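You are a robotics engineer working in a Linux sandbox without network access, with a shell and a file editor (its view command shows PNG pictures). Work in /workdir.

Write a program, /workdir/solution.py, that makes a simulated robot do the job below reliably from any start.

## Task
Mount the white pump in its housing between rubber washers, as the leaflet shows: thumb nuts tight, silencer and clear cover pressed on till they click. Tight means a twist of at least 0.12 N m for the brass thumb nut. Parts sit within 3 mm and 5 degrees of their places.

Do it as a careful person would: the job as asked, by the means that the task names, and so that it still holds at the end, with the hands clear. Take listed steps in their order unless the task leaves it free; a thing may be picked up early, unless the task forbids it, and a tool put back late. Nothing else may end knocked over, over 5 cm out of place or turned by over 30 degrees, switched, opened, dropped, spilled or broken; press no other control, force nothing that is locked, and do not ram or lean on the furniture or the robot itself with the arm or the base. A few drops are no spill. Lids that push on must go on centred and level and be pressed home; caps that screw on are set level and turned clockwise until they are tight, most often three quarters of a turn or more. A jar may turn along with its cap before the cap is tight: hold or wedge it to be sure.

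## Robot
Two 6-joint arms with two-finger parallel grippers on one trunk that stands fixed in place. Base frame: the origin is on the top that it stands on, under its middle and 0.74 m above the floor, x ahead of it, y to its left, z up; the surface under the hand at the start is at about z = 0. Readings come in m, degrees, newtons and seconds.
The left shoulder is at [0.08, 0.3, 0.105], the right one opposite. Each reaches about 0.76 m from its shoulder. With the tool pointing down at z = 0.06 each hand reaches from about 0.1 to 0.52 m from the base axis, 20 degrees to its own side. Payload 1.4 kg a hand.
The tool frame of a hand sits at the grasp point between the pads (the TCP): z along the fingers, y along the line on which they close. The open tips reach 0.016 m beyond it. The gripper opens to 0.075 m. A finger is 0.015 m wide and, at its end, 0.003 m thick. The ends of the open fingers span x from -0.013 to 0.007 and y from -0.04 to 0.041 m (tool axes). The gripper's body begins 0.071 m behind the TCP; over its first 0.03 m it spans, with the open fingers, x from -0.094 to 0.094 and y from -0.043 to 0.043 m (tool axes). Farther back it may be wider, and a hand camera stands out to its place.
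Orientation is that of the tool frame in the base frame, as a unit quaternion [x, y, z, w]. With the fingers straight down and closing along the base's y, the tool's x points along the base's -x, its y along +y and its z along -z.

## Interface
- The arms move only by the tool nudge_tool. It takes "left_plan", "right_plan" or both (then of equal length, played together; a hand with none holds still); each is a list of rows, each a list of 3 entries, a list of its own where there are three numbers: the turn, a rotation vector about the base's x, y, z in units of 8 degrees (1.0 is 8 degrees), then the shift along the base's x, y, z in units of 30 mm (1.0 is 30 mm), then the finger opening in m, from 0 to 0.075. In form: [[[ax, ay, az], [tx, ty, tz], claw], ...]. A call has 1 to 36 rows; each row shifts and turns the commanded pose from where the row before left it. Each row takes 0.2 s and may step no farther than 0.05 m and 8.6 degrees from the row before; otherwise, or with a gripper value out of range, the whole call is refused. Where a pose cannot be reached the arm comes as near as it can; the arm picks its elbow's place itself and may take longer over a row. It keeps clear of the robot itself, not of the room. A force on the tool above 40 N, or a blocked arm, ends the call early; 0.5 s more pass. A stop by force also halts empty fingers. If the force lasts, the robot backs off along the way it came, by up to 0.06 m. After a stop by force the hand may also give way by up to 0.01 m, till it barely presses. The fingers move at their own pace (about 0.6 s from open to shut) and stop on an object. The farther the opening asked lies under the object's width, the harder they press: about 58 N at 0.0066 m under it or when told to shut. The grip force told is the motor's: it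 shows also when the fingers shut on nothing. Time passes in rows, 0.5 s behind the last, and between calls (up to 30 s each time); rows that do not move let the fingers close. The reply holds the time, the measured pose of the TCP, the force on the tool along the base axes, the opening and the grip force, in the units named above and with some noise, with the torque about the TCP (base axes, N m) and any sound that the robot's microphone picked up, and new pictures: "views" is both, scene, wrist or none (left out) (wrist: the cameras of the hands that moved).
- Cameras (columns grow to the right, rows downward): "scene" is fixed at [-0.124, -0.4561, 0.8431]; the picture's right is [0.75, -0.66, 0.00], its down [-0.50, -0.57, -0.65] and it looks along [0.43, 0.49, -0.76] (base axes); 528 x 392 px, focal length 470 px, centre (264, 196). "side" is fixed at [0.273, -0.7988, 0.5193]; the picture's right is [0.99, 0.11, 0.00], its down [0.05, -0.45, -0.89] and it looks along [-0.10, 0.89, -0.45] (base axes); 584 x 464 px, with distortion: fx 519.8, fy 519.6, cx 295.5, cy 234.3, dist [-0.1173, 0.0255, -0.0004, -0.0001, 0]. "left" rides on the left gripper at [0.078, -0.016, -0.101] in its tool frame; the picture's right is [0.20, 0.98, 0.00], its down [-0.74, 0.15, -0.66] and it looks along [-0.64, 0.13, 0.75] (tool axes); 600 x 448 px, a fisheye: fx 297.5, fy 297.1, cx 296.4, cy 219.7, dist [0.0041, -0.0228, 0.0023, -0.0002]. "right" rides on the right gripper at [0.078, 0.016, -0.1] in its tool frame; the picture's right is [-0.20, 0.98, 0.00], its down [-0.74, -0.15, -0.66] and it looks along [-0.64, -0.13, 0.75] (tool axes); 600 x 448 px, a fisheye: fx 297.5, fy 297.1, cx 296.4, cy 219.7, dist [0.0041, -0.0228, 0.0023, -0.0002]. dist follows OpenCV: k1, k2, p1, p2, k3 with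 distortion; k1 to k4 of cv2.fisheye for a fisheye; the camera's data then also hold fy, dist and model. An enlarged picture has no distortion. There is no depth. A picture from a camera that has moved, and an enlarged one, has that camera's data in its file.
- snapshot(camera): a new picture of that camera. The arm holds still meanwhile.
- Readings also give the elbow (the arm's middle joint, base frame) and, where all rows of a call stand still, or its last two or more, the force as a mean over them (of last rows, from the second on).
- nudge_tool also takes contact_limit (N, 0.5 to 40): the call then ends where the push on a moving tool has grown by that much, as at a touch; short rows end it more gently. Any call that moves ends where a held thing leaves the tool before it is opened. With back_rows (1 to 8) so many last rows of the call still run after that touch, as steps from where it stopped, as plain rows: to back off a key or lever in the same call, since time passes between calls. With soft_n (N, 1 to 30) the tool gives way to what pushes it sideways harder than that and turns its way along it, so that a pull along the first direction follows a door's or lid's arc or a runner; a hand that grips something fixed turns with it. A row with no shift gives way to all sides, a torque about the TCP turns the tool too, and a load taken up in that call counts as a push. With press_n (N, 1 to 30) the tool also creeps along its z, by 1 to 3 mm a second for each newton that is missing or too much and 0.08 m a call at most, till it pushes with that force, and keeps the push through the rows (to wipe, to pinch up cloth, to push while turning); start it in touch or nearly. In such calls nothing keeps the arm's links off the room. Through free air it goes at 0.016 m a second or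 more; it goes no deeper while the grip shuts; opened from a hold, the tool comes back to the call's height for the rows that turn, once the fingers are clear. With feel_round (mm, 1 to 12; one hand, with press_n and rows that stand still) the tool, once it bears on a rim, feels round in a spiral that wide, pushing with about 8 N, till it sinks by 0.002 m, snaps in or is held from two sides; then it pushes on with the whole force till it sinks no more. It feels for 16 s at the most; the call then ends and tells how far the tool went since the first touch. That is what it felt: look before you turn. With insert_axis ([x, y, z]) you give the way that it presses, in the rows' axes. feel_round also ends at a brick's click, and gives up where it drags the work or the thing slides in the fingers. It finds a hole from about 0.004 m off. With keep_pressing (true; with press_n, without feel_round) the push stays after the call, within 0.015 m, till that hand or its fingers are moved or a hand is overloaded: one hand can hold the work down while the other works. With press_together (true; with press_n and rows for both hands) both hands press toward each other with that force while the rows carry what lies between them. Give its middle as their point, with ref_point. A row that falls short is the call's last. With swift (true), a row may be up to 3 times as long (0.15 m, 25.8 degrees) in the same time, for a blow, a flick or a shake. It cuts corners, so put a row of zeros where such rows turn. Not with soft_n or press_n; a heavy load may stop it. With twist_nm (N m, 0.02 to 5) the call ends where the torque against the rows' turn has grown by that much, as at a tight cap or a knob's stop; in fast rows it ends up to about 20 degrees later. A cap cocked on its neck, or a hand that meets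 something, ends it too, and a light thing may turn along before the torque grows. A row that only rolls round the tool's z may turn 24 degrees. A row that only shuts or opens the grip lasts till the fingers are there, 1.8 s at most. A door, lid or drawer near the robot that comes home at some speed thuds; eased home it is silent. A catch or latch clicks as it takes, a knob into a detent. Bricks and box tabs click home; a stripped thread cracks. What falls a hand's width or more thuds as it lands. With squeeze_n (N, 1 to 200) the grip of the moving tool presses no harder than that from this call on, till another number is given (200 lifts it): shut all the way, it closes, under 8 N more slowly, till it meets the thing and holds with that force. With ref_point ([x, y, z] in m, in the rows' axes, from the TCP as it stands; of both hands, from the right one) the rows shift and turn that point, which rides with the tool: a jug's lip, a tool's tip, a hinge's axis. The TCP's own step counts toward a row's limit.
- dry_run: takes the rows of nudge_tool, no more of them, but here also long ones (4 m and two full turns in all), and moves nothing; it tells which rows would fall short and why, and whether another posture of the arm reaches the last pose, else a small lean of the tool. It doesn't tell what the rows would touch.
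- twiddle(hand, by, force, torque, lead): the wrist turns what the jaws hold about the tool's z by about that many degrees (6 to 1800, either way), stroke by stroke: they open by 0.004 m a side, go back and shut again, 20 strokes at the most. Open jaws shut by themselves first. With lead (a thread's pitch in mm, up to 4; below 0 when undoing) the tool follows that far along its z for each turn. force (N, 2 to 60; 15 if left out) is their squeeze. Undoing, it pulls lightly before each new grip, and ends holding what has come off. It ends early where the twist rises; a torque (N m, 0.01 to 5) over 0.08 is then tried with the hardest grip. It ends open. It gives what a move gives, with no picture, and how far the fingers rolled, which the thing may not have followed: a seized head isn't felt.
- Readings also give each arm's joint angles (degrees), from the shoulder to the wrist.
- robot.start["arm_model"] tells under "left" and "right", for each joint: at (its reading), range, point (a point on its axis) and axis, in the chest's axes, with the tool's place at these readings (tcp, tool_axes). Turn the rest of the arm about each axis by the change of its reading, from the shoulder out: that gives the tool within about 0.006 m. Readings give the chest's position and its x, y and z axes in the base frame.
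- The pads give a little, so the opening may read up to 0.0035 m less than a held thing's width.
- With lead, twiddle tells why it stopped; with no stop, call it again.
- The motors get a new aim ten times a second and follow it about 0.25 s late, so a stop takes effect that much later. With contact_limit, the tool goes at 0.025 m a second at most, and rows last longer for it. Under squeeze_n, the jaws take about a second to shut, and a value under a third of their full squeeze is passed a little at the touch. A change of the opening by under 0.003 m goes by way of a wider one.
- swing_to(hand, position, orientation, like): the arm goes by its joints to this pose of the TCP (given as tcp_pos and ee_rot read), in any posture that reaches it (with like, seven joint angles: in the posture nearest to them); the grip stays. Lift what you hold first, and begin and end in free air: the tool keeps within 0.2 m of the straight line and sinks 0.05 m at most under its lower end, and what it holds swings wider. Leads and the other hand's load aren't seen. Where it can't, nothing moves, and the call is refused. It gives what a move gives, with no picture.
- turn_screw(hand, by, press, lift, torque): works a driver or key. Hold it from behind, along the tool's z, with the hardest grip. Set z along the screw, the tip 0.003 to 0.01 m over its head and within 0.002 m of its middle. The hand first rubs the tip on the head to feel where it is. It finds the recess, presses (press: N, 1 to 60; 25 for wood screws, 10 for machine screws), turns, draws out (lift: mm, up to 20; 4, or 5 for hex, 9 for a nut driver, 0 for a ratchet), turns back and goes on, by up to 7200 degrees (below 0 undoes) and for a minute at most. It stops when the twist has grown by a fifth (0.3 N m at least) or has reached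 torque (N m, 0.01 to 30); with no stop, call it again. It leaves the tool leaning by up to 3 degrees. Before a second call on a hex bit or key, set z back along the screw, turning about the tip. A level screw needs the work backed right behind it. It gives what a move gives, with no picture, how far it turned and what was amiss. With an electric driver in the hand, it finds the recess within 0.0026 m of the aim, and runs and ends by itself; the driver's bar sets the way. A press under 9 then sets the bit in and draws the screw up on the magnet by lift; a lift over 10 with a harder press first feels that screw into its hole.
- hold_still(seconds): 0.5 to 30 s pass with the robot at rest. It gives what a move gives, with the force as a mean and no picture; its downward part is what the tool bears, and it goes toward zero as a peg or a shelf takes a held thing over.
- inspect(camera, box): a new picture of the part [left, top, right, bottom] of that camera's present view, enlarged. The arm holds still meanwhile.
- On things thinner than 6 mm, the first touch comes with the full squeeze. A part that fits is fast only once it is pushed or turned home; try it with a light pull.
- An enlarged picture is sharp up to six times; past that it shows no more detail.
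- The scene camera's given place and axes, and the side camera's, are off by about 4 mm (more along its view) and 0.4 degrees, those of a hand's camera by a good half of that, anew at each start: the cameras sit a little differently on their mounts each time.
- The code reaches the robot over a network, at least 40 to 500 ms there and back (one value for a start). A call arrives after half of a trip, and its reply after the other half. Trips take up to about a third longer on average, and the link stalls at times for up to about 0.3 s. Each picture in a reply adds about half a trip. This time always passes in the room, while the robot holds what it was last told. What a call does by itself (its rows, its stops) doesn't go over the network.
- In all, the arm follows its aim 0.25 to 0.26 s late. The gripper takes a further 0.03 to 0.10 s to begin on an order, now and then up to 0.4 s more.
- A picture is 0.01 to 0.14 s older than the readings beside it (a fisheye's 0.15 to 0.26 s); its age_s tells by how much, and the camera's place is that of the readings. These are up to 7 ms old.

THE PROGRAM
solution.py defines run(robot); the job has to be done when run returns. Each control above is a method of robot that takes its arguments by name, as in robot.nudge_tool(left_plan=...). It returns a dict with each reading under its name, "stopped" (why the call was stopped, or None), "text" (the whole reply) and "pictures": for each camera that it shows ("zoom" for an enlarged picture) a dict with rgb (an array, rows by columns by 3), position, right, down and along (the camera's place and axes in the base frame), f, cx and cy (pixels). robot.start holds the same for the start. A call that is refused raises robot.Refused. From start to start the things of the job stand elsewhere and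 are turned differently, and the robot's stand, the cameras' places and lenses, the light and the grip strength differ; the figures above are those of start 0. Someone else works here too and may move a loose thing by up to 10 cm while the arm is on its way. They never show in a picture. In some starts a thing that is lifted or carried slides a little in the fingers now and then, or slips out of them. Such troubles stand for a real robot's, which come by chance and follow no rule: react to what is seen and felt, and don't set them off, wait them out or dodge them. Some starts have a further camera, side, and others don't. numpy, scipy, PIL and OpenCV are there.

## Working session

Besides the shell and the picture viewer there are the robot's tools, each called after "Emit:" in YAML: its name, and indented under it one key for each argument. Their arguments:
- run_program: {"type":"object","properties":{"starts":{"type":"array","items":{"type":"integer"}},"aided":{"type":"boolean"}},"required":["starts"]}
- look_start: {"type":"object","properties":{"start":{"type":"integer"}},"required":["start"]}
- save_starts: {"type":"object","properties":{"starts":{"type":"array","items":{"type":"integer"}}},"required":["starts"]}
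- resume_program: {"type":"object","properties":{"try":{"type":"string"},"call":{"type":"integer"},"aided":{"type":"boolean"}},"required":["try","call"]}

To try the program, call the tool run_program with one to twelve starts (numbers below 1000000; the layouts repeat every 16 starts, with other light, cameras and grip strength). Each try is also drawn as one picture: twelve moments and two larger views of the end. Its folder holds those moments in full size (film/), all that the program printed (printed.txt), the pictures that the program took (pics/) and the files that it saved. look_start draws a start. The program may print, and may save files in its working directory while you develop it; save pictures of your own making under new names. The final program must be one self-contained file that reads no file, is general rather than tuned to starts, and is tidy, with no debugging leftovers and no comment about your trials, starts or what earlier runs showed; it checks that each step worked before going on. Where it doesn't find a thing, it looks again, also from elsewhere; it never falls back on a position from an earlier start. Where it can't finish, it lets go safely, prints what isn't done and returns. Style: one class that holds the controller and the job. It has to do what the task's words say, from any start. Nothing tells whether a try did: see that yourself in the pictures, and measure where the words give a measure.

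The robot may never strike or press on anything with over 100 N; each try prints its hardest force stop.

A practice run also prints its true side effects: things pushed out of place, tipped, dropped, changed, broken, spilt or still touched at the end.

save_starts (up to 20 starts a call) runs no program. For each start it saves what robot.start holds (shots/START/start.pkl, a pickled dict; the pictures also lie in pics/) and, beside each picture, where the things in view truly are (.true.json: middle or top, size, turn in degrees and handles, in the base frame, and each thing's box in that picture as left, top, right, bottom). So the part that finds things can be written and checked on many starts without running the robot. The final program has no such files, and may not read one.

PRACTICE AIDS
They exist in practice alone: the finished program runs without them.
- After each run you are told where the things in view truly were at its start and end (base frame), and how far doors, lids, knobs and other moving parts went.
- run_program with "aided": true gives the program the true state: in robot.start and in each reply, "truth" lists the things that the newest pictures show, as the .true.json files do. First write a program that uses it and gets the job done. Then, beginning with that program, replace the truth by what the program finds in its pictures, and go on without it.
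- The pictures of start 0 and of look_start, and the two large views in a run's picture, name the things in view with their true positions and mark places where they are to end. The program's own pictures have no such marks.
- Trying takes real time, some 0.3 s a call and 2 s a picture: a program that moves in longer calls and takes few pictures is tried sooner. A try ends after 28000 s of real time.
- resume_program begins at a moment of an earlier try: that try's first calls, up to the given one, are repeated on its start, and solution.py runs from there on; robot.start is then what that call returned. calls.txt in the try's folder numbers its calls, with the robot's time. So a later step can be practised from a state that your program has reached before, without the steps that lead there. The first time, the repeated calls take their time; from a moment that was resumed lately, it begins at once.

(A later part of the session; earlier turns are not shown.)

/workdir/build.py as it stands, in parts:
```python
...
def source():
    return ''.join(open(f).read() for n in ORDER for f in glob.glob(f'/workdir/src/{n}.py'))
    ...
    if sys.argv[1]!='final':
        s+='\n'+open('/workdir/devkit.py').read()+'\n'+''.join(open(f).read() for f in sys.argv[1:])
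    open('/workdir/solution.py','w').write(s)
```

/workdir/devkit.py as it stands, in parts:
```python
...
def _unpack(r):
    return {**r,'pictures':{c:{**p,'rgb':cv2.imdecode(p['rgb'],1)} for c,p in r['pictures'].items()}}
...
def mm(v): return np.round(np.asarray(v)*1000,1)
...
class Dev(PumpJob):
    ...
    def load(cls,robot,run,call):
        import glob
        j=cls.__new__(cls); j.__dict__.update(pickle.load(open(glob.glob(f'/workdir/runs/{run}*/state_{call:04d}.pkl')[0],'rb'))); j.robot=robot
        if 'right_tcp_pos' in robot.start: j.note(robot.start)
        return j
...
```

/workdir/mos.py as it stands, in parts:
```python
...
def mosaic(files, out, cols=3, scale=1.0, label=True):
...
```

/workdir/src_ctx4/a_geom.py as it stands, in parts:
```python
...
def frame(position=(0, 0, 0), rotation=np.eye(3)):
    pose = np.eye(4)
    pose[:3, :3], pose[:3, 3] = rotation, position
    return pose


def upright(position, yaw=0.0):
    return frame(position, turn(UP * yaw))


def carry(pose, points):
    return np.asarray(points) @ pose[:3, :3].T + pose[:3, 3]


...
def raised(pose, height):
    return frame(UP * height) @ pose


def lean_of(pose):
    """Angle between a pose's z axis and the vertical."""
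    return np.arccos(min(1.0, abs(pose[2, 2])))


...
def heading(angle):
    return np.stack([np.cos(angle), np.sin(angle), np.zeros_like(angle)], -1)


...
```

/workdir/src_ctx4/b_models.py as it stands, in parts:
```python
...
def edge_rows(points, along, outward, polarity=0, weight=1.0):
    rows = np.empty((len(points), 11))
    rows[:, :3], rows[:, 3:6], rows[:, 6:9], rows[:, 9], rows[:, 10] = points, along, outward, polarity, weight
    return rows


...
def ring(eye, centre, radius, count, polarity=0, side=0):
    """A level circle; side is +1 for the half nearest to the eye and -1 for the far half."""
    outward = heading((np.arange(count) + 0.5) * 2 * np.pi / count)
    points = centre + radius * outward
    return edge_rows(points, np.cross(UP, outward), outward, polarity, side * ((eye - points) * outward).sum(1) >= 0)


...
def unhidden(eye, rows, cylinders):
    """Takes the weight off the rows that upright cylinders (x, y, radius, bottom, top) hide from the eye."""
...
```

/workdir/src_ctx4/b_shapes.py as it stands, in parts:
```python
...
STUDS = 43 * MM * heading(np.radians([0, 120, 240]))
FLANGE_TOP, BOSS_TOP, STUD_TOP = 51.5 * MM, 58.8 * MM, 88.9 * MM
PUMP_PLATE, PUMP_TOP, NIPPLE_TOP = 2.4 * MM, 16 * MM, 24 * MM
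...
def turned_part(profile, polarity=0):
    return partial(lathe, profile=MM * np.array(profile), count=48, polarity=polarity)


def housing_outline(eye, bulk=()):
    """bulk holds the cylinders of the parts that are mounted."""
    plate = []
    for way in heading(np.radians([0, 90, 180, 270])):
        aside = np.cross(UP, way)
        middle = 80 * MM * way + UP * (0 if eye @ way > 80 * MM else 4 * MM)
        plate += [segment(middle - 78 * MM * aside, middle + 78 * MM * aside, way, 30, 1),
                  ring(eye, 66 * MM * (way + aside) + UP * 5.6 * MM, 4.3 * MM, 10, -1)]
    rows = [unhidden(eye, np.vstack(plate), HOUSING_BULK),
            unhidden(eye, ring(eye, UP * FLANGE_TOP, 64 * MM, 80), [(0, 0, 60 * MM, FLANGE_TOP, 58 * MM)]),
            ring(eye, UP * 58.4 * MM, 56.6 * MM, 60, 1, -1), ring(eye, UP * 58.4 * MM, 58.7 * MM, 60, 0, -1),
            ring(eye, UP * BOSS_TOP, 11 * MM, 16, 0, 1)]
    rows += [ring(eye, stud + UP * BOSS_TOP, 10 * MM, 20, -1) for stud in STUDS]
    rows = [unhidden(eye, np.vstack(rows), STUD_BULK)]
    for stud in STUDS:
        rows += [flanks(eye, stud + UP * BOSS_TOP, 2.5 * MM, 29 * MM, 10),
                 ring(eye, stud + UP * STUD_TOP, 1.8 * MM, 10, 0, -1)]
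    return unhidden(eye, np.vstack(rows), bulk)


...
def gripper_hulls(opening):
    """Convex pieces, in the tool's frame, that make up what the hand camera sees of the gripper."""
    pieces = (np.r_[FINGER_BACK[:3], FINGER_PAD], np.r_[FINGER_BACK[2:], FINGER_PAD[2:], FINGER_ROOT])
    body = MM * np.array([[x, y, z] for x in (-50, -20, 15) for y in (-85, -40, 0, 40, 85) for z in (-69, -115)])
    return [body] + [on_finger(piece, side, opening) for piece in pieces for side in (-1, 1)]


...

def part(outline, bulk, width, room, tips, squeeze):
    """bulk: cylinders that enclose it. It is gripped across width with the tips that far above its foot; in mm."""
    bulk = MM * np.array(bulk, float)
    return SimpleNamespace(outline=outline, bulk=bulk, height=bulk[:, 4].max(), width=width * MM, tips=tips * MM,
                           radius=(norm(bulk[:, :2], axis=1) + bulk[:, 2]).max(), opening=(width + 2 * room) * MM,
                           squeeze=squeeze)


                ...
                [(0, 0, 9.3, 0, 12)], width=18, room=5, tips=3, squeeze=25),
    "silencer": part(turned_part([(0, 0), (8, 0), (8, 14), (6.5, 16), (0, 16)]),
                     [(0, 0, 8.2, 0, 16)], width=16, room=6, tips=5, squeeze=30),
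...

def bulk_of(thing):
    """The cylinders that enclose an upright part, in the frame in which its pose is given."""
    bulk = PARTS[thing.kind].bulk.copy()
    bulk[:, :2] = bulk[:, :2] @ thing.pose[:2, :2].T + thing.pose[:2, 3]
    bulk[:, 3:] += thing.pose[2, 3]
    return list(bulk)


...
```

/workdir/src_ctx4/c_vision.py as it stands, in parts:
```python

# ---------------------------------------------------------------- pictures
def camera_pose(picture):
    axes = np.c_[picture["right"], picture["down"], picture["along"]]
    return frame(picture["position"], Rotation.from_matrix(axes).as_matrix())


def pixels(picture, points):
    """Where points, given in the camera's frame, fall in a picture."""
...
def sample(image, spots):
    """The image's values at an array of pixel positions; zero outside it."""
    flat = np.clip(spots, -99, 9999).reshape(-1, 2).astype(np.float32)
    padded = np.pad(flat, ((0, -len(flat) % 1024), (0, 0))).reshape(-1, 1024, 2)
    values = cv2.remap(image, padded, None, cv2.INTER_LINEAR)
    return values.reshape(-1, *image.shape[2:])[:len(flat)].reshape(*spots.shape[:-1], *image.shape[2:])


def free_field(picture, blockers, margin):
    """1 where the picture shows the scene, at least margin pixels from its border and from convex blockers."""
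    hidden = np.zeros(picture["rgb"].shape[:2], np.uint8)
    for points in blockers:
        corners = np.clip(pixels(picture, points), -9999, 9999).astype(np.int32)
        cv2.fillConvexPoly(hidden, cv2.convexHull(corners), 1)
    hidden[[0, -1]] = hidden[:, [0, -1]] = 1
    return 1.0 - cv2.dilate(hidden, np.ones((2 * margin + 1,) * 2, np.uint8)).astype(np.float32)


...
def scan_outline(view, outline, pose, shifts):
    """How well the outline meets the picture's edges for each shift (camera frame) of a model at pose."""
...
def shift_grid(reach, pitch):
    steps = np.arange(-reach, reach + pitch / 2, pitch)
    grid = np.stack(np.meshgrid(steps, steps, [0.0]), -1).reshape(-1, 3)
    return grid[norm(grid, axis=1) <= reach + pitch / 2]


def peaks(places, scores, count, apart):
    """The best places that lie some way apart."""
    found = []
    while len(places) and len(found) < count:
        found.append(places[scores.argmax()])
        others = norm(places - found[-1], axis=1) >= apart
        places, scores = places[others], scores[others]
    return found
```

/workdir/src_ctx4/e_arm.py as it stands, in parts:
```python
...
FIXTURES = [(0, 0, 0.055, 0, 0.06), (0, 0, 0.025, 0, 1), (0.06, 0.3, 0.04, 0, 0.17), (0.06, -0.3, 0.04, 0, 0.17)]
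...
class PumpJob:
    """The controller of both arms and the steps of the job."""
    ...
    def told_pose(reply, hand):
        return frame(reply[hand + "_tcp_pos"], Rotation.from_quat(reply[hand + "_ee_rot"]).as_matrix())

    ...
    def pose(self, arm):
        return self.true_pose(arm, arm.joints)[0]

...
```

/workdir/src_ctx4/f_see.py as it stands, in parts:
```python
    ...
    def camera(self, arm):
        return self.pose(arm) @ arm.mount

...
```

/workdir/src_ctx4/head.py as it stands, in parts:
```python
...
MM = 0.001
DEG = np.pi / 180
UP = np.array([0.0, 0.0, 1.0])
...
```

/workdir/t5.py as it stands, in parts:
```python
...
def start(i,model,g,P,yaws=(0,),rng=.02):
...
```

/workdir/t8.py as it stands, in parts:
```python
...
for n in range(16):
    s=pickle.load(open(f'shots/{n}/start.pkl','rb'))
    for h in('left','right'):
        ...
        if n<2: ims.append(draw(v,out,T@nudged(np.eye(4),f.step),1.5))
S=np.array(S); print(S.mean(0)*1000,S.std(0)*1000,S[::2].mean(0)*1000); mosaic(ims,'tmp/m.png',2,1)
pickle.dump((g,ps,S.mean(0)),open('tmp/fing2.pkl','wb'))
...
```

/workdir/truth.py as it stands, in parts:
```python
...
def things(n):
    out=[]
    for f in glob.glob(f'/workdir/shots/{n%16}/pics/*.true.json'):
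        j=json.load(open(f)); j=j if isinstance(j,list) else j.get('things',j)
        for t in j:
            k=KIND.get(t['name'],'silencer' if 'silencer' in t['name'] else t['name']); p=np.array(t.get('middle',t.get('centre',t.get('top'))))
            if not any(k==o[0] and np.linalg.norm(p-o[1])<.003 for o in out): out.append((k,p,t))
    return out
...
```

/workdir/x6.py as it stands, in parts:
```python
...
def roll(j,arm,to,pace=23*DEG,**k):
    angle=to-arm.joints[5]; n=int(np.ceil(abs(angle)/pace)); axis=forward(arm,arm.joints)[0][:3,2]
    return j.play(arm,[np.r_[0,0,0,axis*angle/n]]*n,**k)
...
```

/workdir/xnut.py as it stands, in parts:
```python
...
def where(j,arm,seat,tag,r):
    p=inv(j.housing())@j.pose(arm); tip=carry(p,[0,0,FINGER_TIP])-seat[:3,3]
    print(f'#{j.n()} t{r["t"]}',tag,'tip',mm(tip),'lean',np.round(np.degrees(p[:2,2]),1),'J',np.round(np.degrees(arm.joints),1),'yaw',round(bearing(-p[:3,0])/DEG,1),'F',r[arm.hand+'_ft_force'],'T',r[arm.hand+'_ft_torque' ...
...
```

```bash
cd /workdir; python - <<'E'
import re
def sub(path,old,new,count=1):
    s=open(path).read(); assert old in s,(path,old); open(path,'w').write(s.replace(old,new,count))
# shapes
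sub('src/b_shapes.py','''FLANGE_TOP, BOSS_TOP, STUD_TOP = 51.5 * MM, 58.8 * MM, 88.9 * MM''','''FLANGE_TOP, RIM_TOP, BOSS_TOP, STUD_TOP = 51.5 * MM, 58.4 * MM, 58.8 * MM, 88.9 * MM''')
sub('src/b_shapes.py','''ring(eye, UP * 58.4 * MM, 56.6 * MM, 60, 1, -1), ring(eye, UP * 58.4 * MM, 58.7 * MM, 60, 0, -1),''','''ring(eye, UP * RIM_TOP, 56.6 * MM, 60, 1, -1), ring(eye, UP * RIM_TOP, 58.7 * MM, 60, 0, -1),''')
s=open('src/b_shapes.py').read()
a=s.index('def part(outline'); b=s.index('def bulk_of')
s=s[:a]+'''def part(outline, bulk, width, room, tips, squeeze, tint):
    """bulk: cylinders that enclose it. It is gripped across width with the tips that far above its foot; in mm.

    tint is the range of the warmth of its colour.
    """
    bulk = MM * np.array(bulk, float)
    return SimpleNamespace(outline=outline, bulk=bulk, height=bulk[:, 4].max(), width=width * MM, tips=tips * MM,
                           radius=(norm(bulk[:, :2], axis=1) + bulk[:, 2]).max(), opening=(width + 2 * room) * MM,
                           squeeze=squeeze, tint=tint)


NEUTRAL, BRASS, BLUE = (-0.35, 0.55), (0.55, 9), (-9, -0.35)
PARTS = {
    "nut": part(turned_part([(0, 0), (8.85, 0), (8.85, 11.5), (8.35, 12), (3.7, 12), (3.7, 0)]),
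                [(0, 0, 9.3, 0, 12)], width=18, room=5, tips=3, squeeze=25, tint=BRASS),
    "silencer": part(turned_part([(0, 0), (8, 0), (8, 14), (6.5, 16), (0, 16)]),
                     [(0, 0, 8.2, 0, 16)], width=16, room=6, tips=5, squeeze=30, tint=BLUE),
    "washer": part(turned_part([(0, 0), (8.9, 0), (9.5, 0.6), (9.5, 8.4), (8.9, 9), (3.9, 9), (2.9, 8.2), (2.9, 0)], 1),
                   [(0, 0, 9.7, 0, 9)], width=19, room=4, tips=2.2, squeeze=20, tint=NEUTRAL),
    "cover": part(cover_outline, [(0, 0, 64, 0, 57.5), (0, 0, 14, 57.5, 72)],
                  width=27.5, room=8, tips=60, squeeze=45, tint=NEUTRAL),
    "pump": part(pump_outline, [(0, 0, 22, 0, 4), (0, 0, 18.5, 0, 16), (0, 0, 4, 0, 24)]
                 + [(x * k, y * k, 9.5, 0, 2.4) for x, y, _ in STUDS / MM for k in (0.65, 1)],
                 width=36, room=7, tips=6, squeeze=30, tint=NEUTRAL),
}


def seats(kind, places, height, entry):
    """Where parts of a kind belong in the housing's frame, and the height at which each meets what guides it."""
    return [SimpleNamespace(kind=kind, pose=frame(place + UP * height), entry=entry) for place in places]


PUMP_SEAT, MIDDLE = BOSS_TOP + PARTS["washer"].height, np.zeros((1, 3))
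SEATS = (seats("washer", STUDS, BOSS_TOP, STUD_TOP) + seats("pump", MIDDLE, PUMP_SEAT, STUD_TOP)
         + seats("washer", STUDS, PUMP_SEAT + PUMP_PLATE, STUD_TOP)
         + seats("nut", STUDS, PUMP_SEAT + PUMP_PLATE + PARTS["washer"].height, STUD_TOP)
         + seats("silencer", MIDDLE, 85 * MM, PUMP_SEAT + NIPPLE_TOP) + seats("cover", MIDDLE, FLANGE_TOP, RIM_TOP))


'''+s[b:]
open('src/b_shapes.py','w').write(s)
sub('src/a_geom.py','''def lean_of(pose):''','''def at_height(pose, height):
    return raised(pose, height - pose[2, 3])


def lean_of(pose):''')
# vision
s=open('src/c_vision.py').read()
a=s.index('def peaks(')
s=s[:a]+'''def peaks(places, scores, count, apart):
    """The indices of the best places that lie some way apart."""
    found, left = [], np.arange(len(places))
    while len(left) and len(found) < count:
        found.append(left[scores[left].argmax()])
        left = left[norm(places[left] - places[found[-1]], axis=1) >= apart]
    return found


def search_outline(view, outline, camera, pose, reach, pitch, yaws, count):
    """The poses, shifted level and turned by one of the yaws, in which an outline meets the edges best."""
    shifts, turned = shift_grid(reach, pitch), [pose @ upright(0, yaw) for yaw in yaws]
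    scores = np.array([scan_outline(view, outline, inv(camera) @ start, shifts @ camera[:3, :3]) for start in turned])
    return [frame(shifts[i]) @ turned[scores[:, i].argmax()] for i in peaks(shifts, scores.max(0), count, 4 * pitch)]


def log_colour(picture, points):
    """The logarithm of the typical colour at some points in the camera's frame."""
    return np.log(np.median(sample(picture["rgb"], pixels(picture, points)), axis=0) + 6.0)
'''
open('src/c_vision.py','w').write(s)
E
cat > src/d_find.py <<'E'


# ---------------------------------------------------------------- finding things by their colour
MAP_PITCH = 2 * MM
TABLE = np.stack(np.meshgrid(np.arange(0.02, 0.7, MAP_PITCH), np.arange(-0.7, 0.5, MAP_PITCH), 0.0), -1)[:, :, 0]
PATCHES = TABLE[40:-35:10, 35:-55:10].reshape(-1, 3)

# The spot that gives a thing away: its height, its radius, how far around it the table is free (all in mm),
# the colour feature that marks it and its least contrast. The cover's spot is its knob.
SPOTS = {"nut": (7, 9, 19, "warm", 0.2), "silencer": (8, 9, 19, "cold", 0.35), "washer": (12, 9, 19, "black", 0.3),
         "cover": (65, 13, 27, "black", 0.3), "pump": (10, 17, 64, "grey", 0.25), "housing": (25, 65, 140, "black", 0.5)}


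def in_sight(lens, free, camera, points, cylinders, steepness):
    """Which points a camera sees from near the vertical, clear of some cylinders, and their pixels."""
    eye, local = camera[:3, 3], carry(inv(camera), points)
    spots, length, drop = pixels(lens, local), norm(local, axis=1), eye[2] - points[:, 2]
    seen = (sample(free, spots) > 0.9) & (drop > length * np.cos(steepness)) & (local[:, 2] > 0.5 * length)
    behind = eye + (points - eye) * eye[2] / drop[:, None]
    seen[seen] = unhidden(eye, edge_rows(behind[seen], UP, UP), cylinders)[:, 10] > 0
    return seen, spots


def colour_features(colours, seen):
    """Features of colours, each measured against the table's own colour."""
    logs = np.log(colours + 6.0)
    warm, light = logs[..., 0] - logs[..., 2], logs.mean(-1)
    tone, dark = np.median(warm[seen]), np.median(light[seen]) - light
    return {"warm": warm - tone, "cold": tone - warm, "black": np.maximum(dark, 0) * (abs(warm - tone / 2) < 0.5),
            "grey": np.clip((tone - warm) / 0.2, 0, 1) * np.clip((1.3 - dark) / 0.4, 0, 1)}


def spot_and_around(feature, seen, radius, around):
    """A feature's mean over a round spot, and its values at twelve places around the spot in rising order."""
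    blur, weight = 0.45 * radius / MAP_PITCH, seen.astype(np.float32)
    share = cv2.GaussianBlur(weight, (0, 0), blur)
    spot = cv2.GaussianBlur(feature.astype(np.float32) * weight, (0, 0), blur) / (share + 1e-6)
    ways = np.rint(around / MAP_PITCH * heading(np.radians(np.arange(0, 360, 30)))[:, :2]).astype(int)
    known = np.where(share > 0.3, spot, -9)
    return np.where(share > 0.7, spot, -9), np.sort([np.roll(known, way, (0, 1)) for way in ways], axis=0)


def likely_places(picture, free, camera, cylinders, kind):
    """The places on the table, best first, where a picture's colours suggest a thing of a kind."""
    *sizes, feature, least = SPOTS[kind]
    height, radius, around = MM * np.array(sizes)
    seen, spots = in_sight(picture, free, camera, TABLE.reshape(-1, 3) + height * UP, cylinders, 62 * DEG)
    seen, colours = seen.reshape(TABLE.shape[:2]), sample(picture["rgb"], spots).reshape(TABLE.shape)
    if not seen.any():
        return []
    features = colour_features(colours, seen)
    spot, others = spot_and_around(features[feature], seen, radius, around)
    contrast = spot - others[-2 if radius < 0.015 else -4]
    on_paper = spot_and_around(features["grey"], seen, radius, around)[1][-6] > 0.45
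    strong = (contrast > least) & (others[-6] > -9) & ~(on_paper & (kind != "cover"))
    return TABLE[strong][peaks(TABLE[strong], contrast[strong], 8, max(around, 2.5 * radius))]
E
cat > t12.py <<'E'
import pickle,sys,time,glob,build,truth
exec(build.source()); exec(open('devkit.py').read())
def cases():
    for n in (3,13):
        for name,kw,r in pickle.load(open(f'runs/008_start{n}/log.pkl','rb')):
            if isinstance(r,dict) and 'camera' in r: yield n,list(_unpack(r)['pictures'].values())[0],r['camera'],r['blockers']
    for n in range(16):
        s=pickle.load(open(f'shots/{n}/start.pkl','rb'))
        for h in('left','right'):
            p=s['pictures'][h]; m=inv(PumpJob.told_pose(s,h))@camera_pose(p)
            yield n,p,camera_pose(p),[carry(inv(m),x) for x in gripper_hulls(.075)]
stats={k:[[],[],0] for k in SPOTS}; ims=[]
_p=peaks
def peaks(a,b,*r):
    global C; i=_p(a,b,*r); C=b[i]; return i
for n,p,cam,bl in cases():
    T=truth.things(n); H=[q for k,q,t in T if k=='housing'][0]; free=free_field(p,bl,6); im=p['rgb'][:,:,::-1].copy(); t0=time.time()
    for kind in SPOTS:
        cyl=FIXTURES+([] if kind=='housing' else [(H[0],H[1],.12,0,.01),(H[0],H[1],.085,0,.07)])
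        L=likely_places(p,free,cam,cyl,kind); P=np.array([q*[1,1,0] for k,q,t in T if k==kind]); h=SPOTS[kind][0]*MM
        for q,c in zip(L,C):
            ok=norm(P-q,axis=1).min()<(.07 if kind=='housing' else .045)
            stats[kind][int(ok)].append(round(float(c),2)); u=pixels(p,carry(inv(cam),q+UP*h)).astype(int)
            cv2.circle(im,tuple(u),10,(0,255,0) if ok else (0,0,255),1); cv2.putText(im,f'{kind[0]}{c:.1f}',tuple(u+[10,0]),0,.5,(0,160,0) if ok else (0,0,255),2)
        vis=in_sight(p,free_field(p,bl,25),cam,P+UP*h,cyl,50*DEG)[0]
        for q in P[vis]:
            if not len(L) or norm(np.array(L)-q,axis=1).min()>.05: stats[kind][2]+=1; print('miss',len(ims),n,kind,q)
    ims.append(im)
print(time.time()-t0)
for k,(f,t,m) in stats.items(): print(k,'true',sorted(t)[:14],len(t),'false',sorted(f)[::-1][:14],len(f),'missed',m)
import mos; mos.mosaic(ims[:16],'tmp/m.png',4,.62); mos.mosaic(ims[16:32],'tmp/m2.png',4,.62)
E
python t12.py
```

```text
miss 4 3 housing [ 0.32 -0.02  0.  ]
miss 8 13 housing [ 0.32 -0.22  0.  ]
0.78383469581604
nut true [0.3, 0.47, 0.54, 0.62, 0.71, 0.76, 0.77, 0.86, 0.87, 1.0, 1.03, 1.09, 1.13] 13 false [1.53, 1.21, 0.64, 0.57, 0.54, 0.52, 0.51, 0.48, 0.47, 0.45, 0.44, 0.44, 0.44, 0.42] 27 missed 0
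silencer true [1.0, 1.11, 1.13, 1.16, 1.2] 5 false [1.86, 1.55, 1.55, 1.11, 0.96, 0.96, 0.89, 0.8, 0.61, 0.5, 0.49, 0.46, 0.42] 13 missed 0
washer true [0.59, 0.7, 0.71, 0.71, 0.72, 0.76, 0.76, 0.78, 0.79, 0.8, 0.81, 0.82, 0.83, 0.86] 25 false [0.64, 0.61, 0.6, 0.6, 0.57, 0.5, 0.48, 0.48, 0.47, 0.45, 0.44, 0.43, 0.42, 0.42] 61 missed 0
cover true [0.35, 0.4, 0.46, 0.48, 0.53, 0.54, 0.57, 0.59, 0.7, 0.72, 0.75, 0.78, 0.79, 0.82] 19 false [1.04, 0.86, 0.8, 0.79, 0.78, 0.78, 0.77, 0.72, 0.7, 0.69, 0.66, 0.64, 0.63, 0.62] 115 missed 0
pump true [0.31, 0.64, 0.66, 0.69, 0.7, 0.91, 0.92, 0.93, 0.94, 0.94, 0.95, 0.95, 0.95, 0.96] 25 false [0.99, 0.99, 0.99, 0.99, 0.99, 0.98, 0.97, 0.94, 0.93, 0.93, 0.93, 0.92, 0.92, 0.92] 218 missed 0
housing true [0.86, 0.91, 0.98, 1.06, 1.14, 1.21, 1.23, 1.25, 1.3, 1.4, 1.42, 1.45, 1.48, 1.53] 15 false [0.81, 0.68, 0.66, 0.64, 0.64, 0.63, 0.58, 0.57, 0.57, 0.57, 0.52, 0.5] 12 missed 2
```

View /workdir/tmp/m.png

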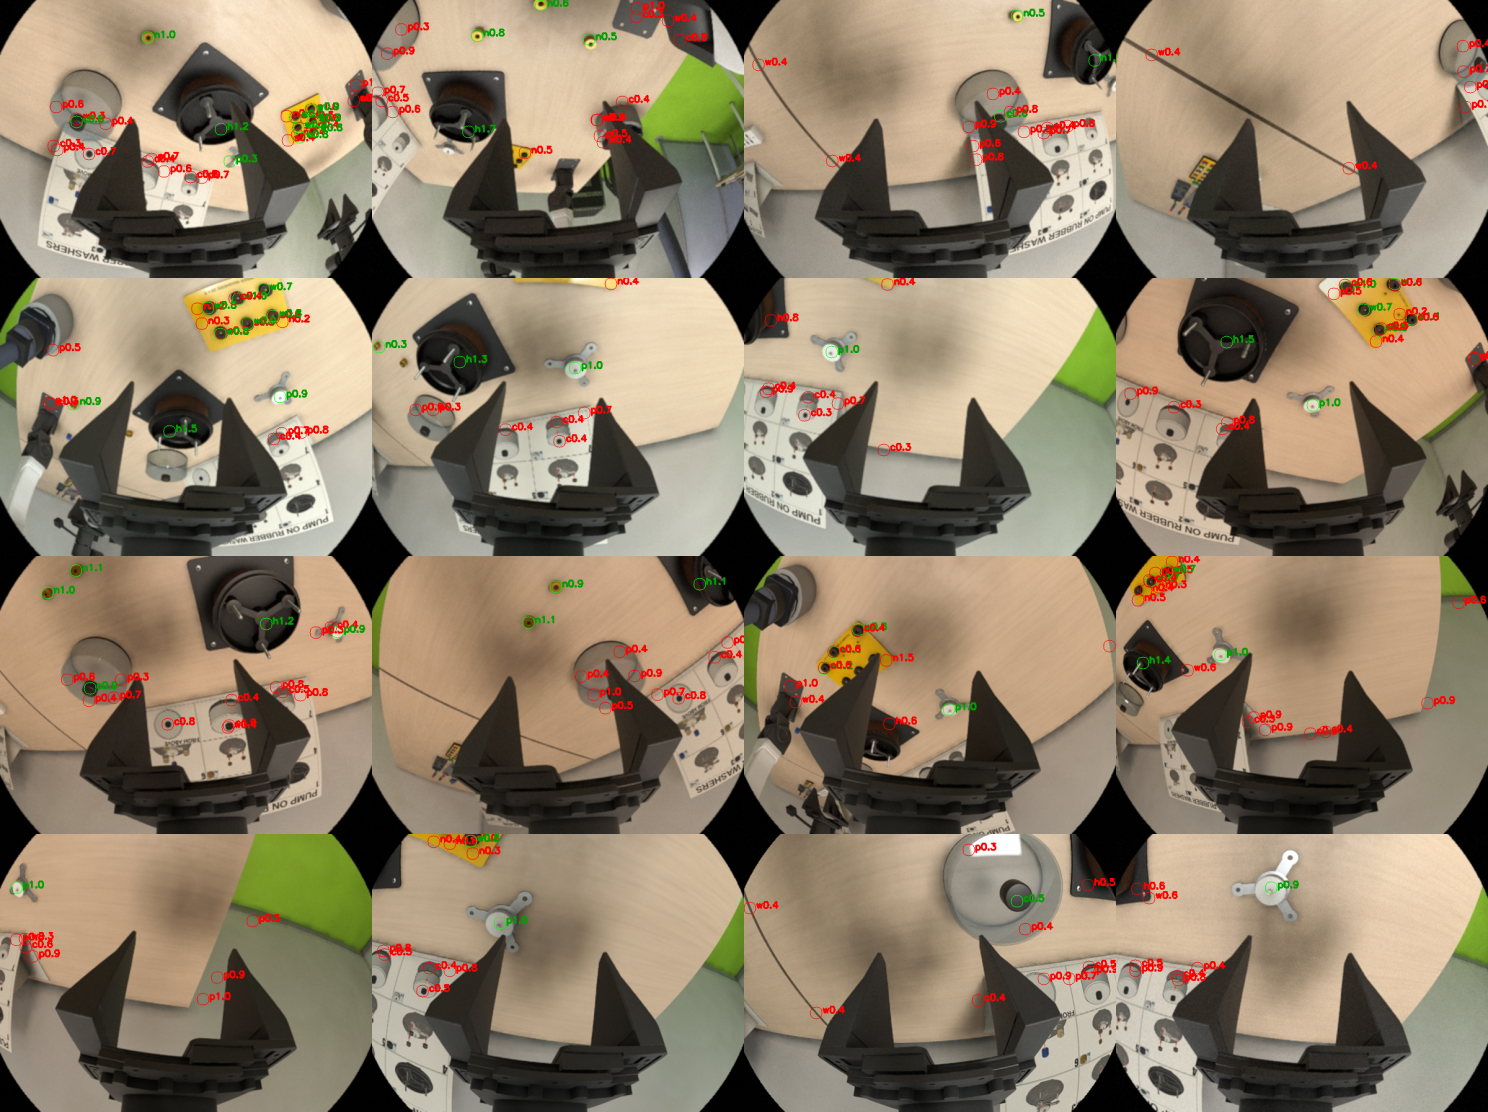

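```bash
cd /workdir; python - <<'E'
s=open('src/d_find.py').read()
a=s.index('# The spot that gives'); b=s.index('def in_sight')
s=s[:a]+'''# The spot that gives a thing away (for the cover, its knob): the colour feature that marks it, its least contrast,
# and in mm its height, its radius, the distance at which it has ended and that at which the bare table shows.
SPOTS = {"nut": ("warm", 0.2, 7, 9, 19, 19), "silencer": ("cold", 0.35, 8, 9, 19, 25),
         "washer": ("black", 0.4, 12, 9, 19, 19), "cover": ("black", 0.3, 65, 13, 27, 100),
         "pump": ("grey", 0.4, 10, 17, 64, 64), "housing": ("black", 0.5, 25, 65, 150, 150)}


'''+s[b:]
a=s.index('def spot_and_around')
s=s[:a]+'''def spot_means(feature, seen, radius):
    """A feature's mean over a round spot at each place; not a number where too little of the spot is seen."""
    share, total = (cv2.GaussianBlur(values.astype(np.float32), (0, 0), 0.45 * radius / MAP_PITCH)
                    for values in (seen, feature * seen))
    return total / np.where(share > 0.5, share, np.nan)


def around(values, distance):
    """For each place, a map's values at twelve places around it."""
    ways = np.rint(distance / MAP_PITCH * heading(np.radians(np.arange(0, 360, 30)))[:, :2]).astype(int)
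    return np.array([np.roll(values, way, (0, 1)) for way in ways])


def likely_places(picture, free, camera, cylinders, kind):
    """The places on the table, best first, where a picture's colours suggest a thing of a kind."""
    feature, least, *sizes = SPOTS[kind]
    height, radius, ended, bare = MM * np.array(sizes)
    seen, spots = in_sight(picture, free, camera, TABLE.reshape(-1, 3) + height * UP, cylinders, 62 * DEG)
    seen, colours = seen.reshape(TABLE.shape[:2]), sample(picture["rgb"], spots).reshape(TABLE.shape)
    if not seen.any():
        return []
    features = colour_features(colours, seen)
    spot, grey = spot_means(features[feature], seen, radius), around(spot_means(features["grey"], seen, radius), bare)
    others = np.sort(np.nan_to_num(around(spot, ended), nan=-9), axis=0)
    contrast = spot - others[-2]
    strong = (contrast > least) & (others[-5] > -9) & ((grey > 0.45).sum(0) <= 0.6 * (grey <= 0.45).sum(0))
    return TABLE[strong][peaks(TABLE[strong], contrast[strong], 8, ended)]
'''
open('src/d_find.py','w').write(s)
E
sed -i 's/SPOTS\[kind\]\[0\]/SPOTS[kind][2]/' t12.py; python t12.py
```

```text
miss 8 13 housing [ 0.32 -0.22  0.  ]
0.9595344066619873
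nut true [0.38, 0.47, 0.54, 0.71, 0.74, 0.76, 0.77, 0.86, 0.87, 1.0, 1.03, 1.09, 1.14] 13 false [1.57, 1.36, 1.21, 0.83, 0.76, 0.72, 0.64, 0.54, 0.53, 0.5, 0.49, 0.48, 0.47, 0.44] 28 missed 0
silencer true [1.09, 1.11, 1.13, 1.16, 1.2] 5 false [1.86, 1.55, 1.55, 1.11, 1.0, 0.96, 0.89, 0.87, 0.8, 0.74, 0.64, 0.61, 0.5, 0.47] 15 missed 0
washer true [0.7, 0.7, 0.71, 0.71, 0.72, 0.76, 0.76, 0.78, 0.79, 0.81, 0.82, 0.83, 0.83, 0.86] 25 false [1.03, 0.82, 0.7, 0.68, 0.57, 0.56, 0.53, 0.51, 0.48, 0.48, 0.48, 0.46, 0.46, 0.44] 21 missed 0
cover true [0.35, 0.4, 0.46, 0.48, 0.53, 0.54, 0.59, 0.69, 0.72, 0.75, 0.75, 0.79, 0.8, 0.82] 19 false [0.9, 0.82, 0.82, 0.82, 0.79, 0.76, 0.74, 0.73, 0.7, 0.7, 0.69, 0.68, 0.65, 0.63] 107 missed 0
pump true [0.5, 0.64, 0.7, 0.71, 0.76, 0.86, 0.88, 0.89, 0.89, 0.9, 0.92, 0.93, 0.93, 0.93] 25 false [0.99, 0.98, 0.97, 0.97, 0.96, 0.93, 0.91, 0.91, 0.9, 0.89, 0.89, 0.89, 0.87, 0.84] 49 missed 0
housing true [0.72, 0.77, 0.83, 0.88, 0.98, 1.06, 1.07, 1.1, 1.14, 1.23, 1.28, 1.29, 1.33, 1.43] 17 false [0.65, 0.53, 0.51] 3 missed 1
```

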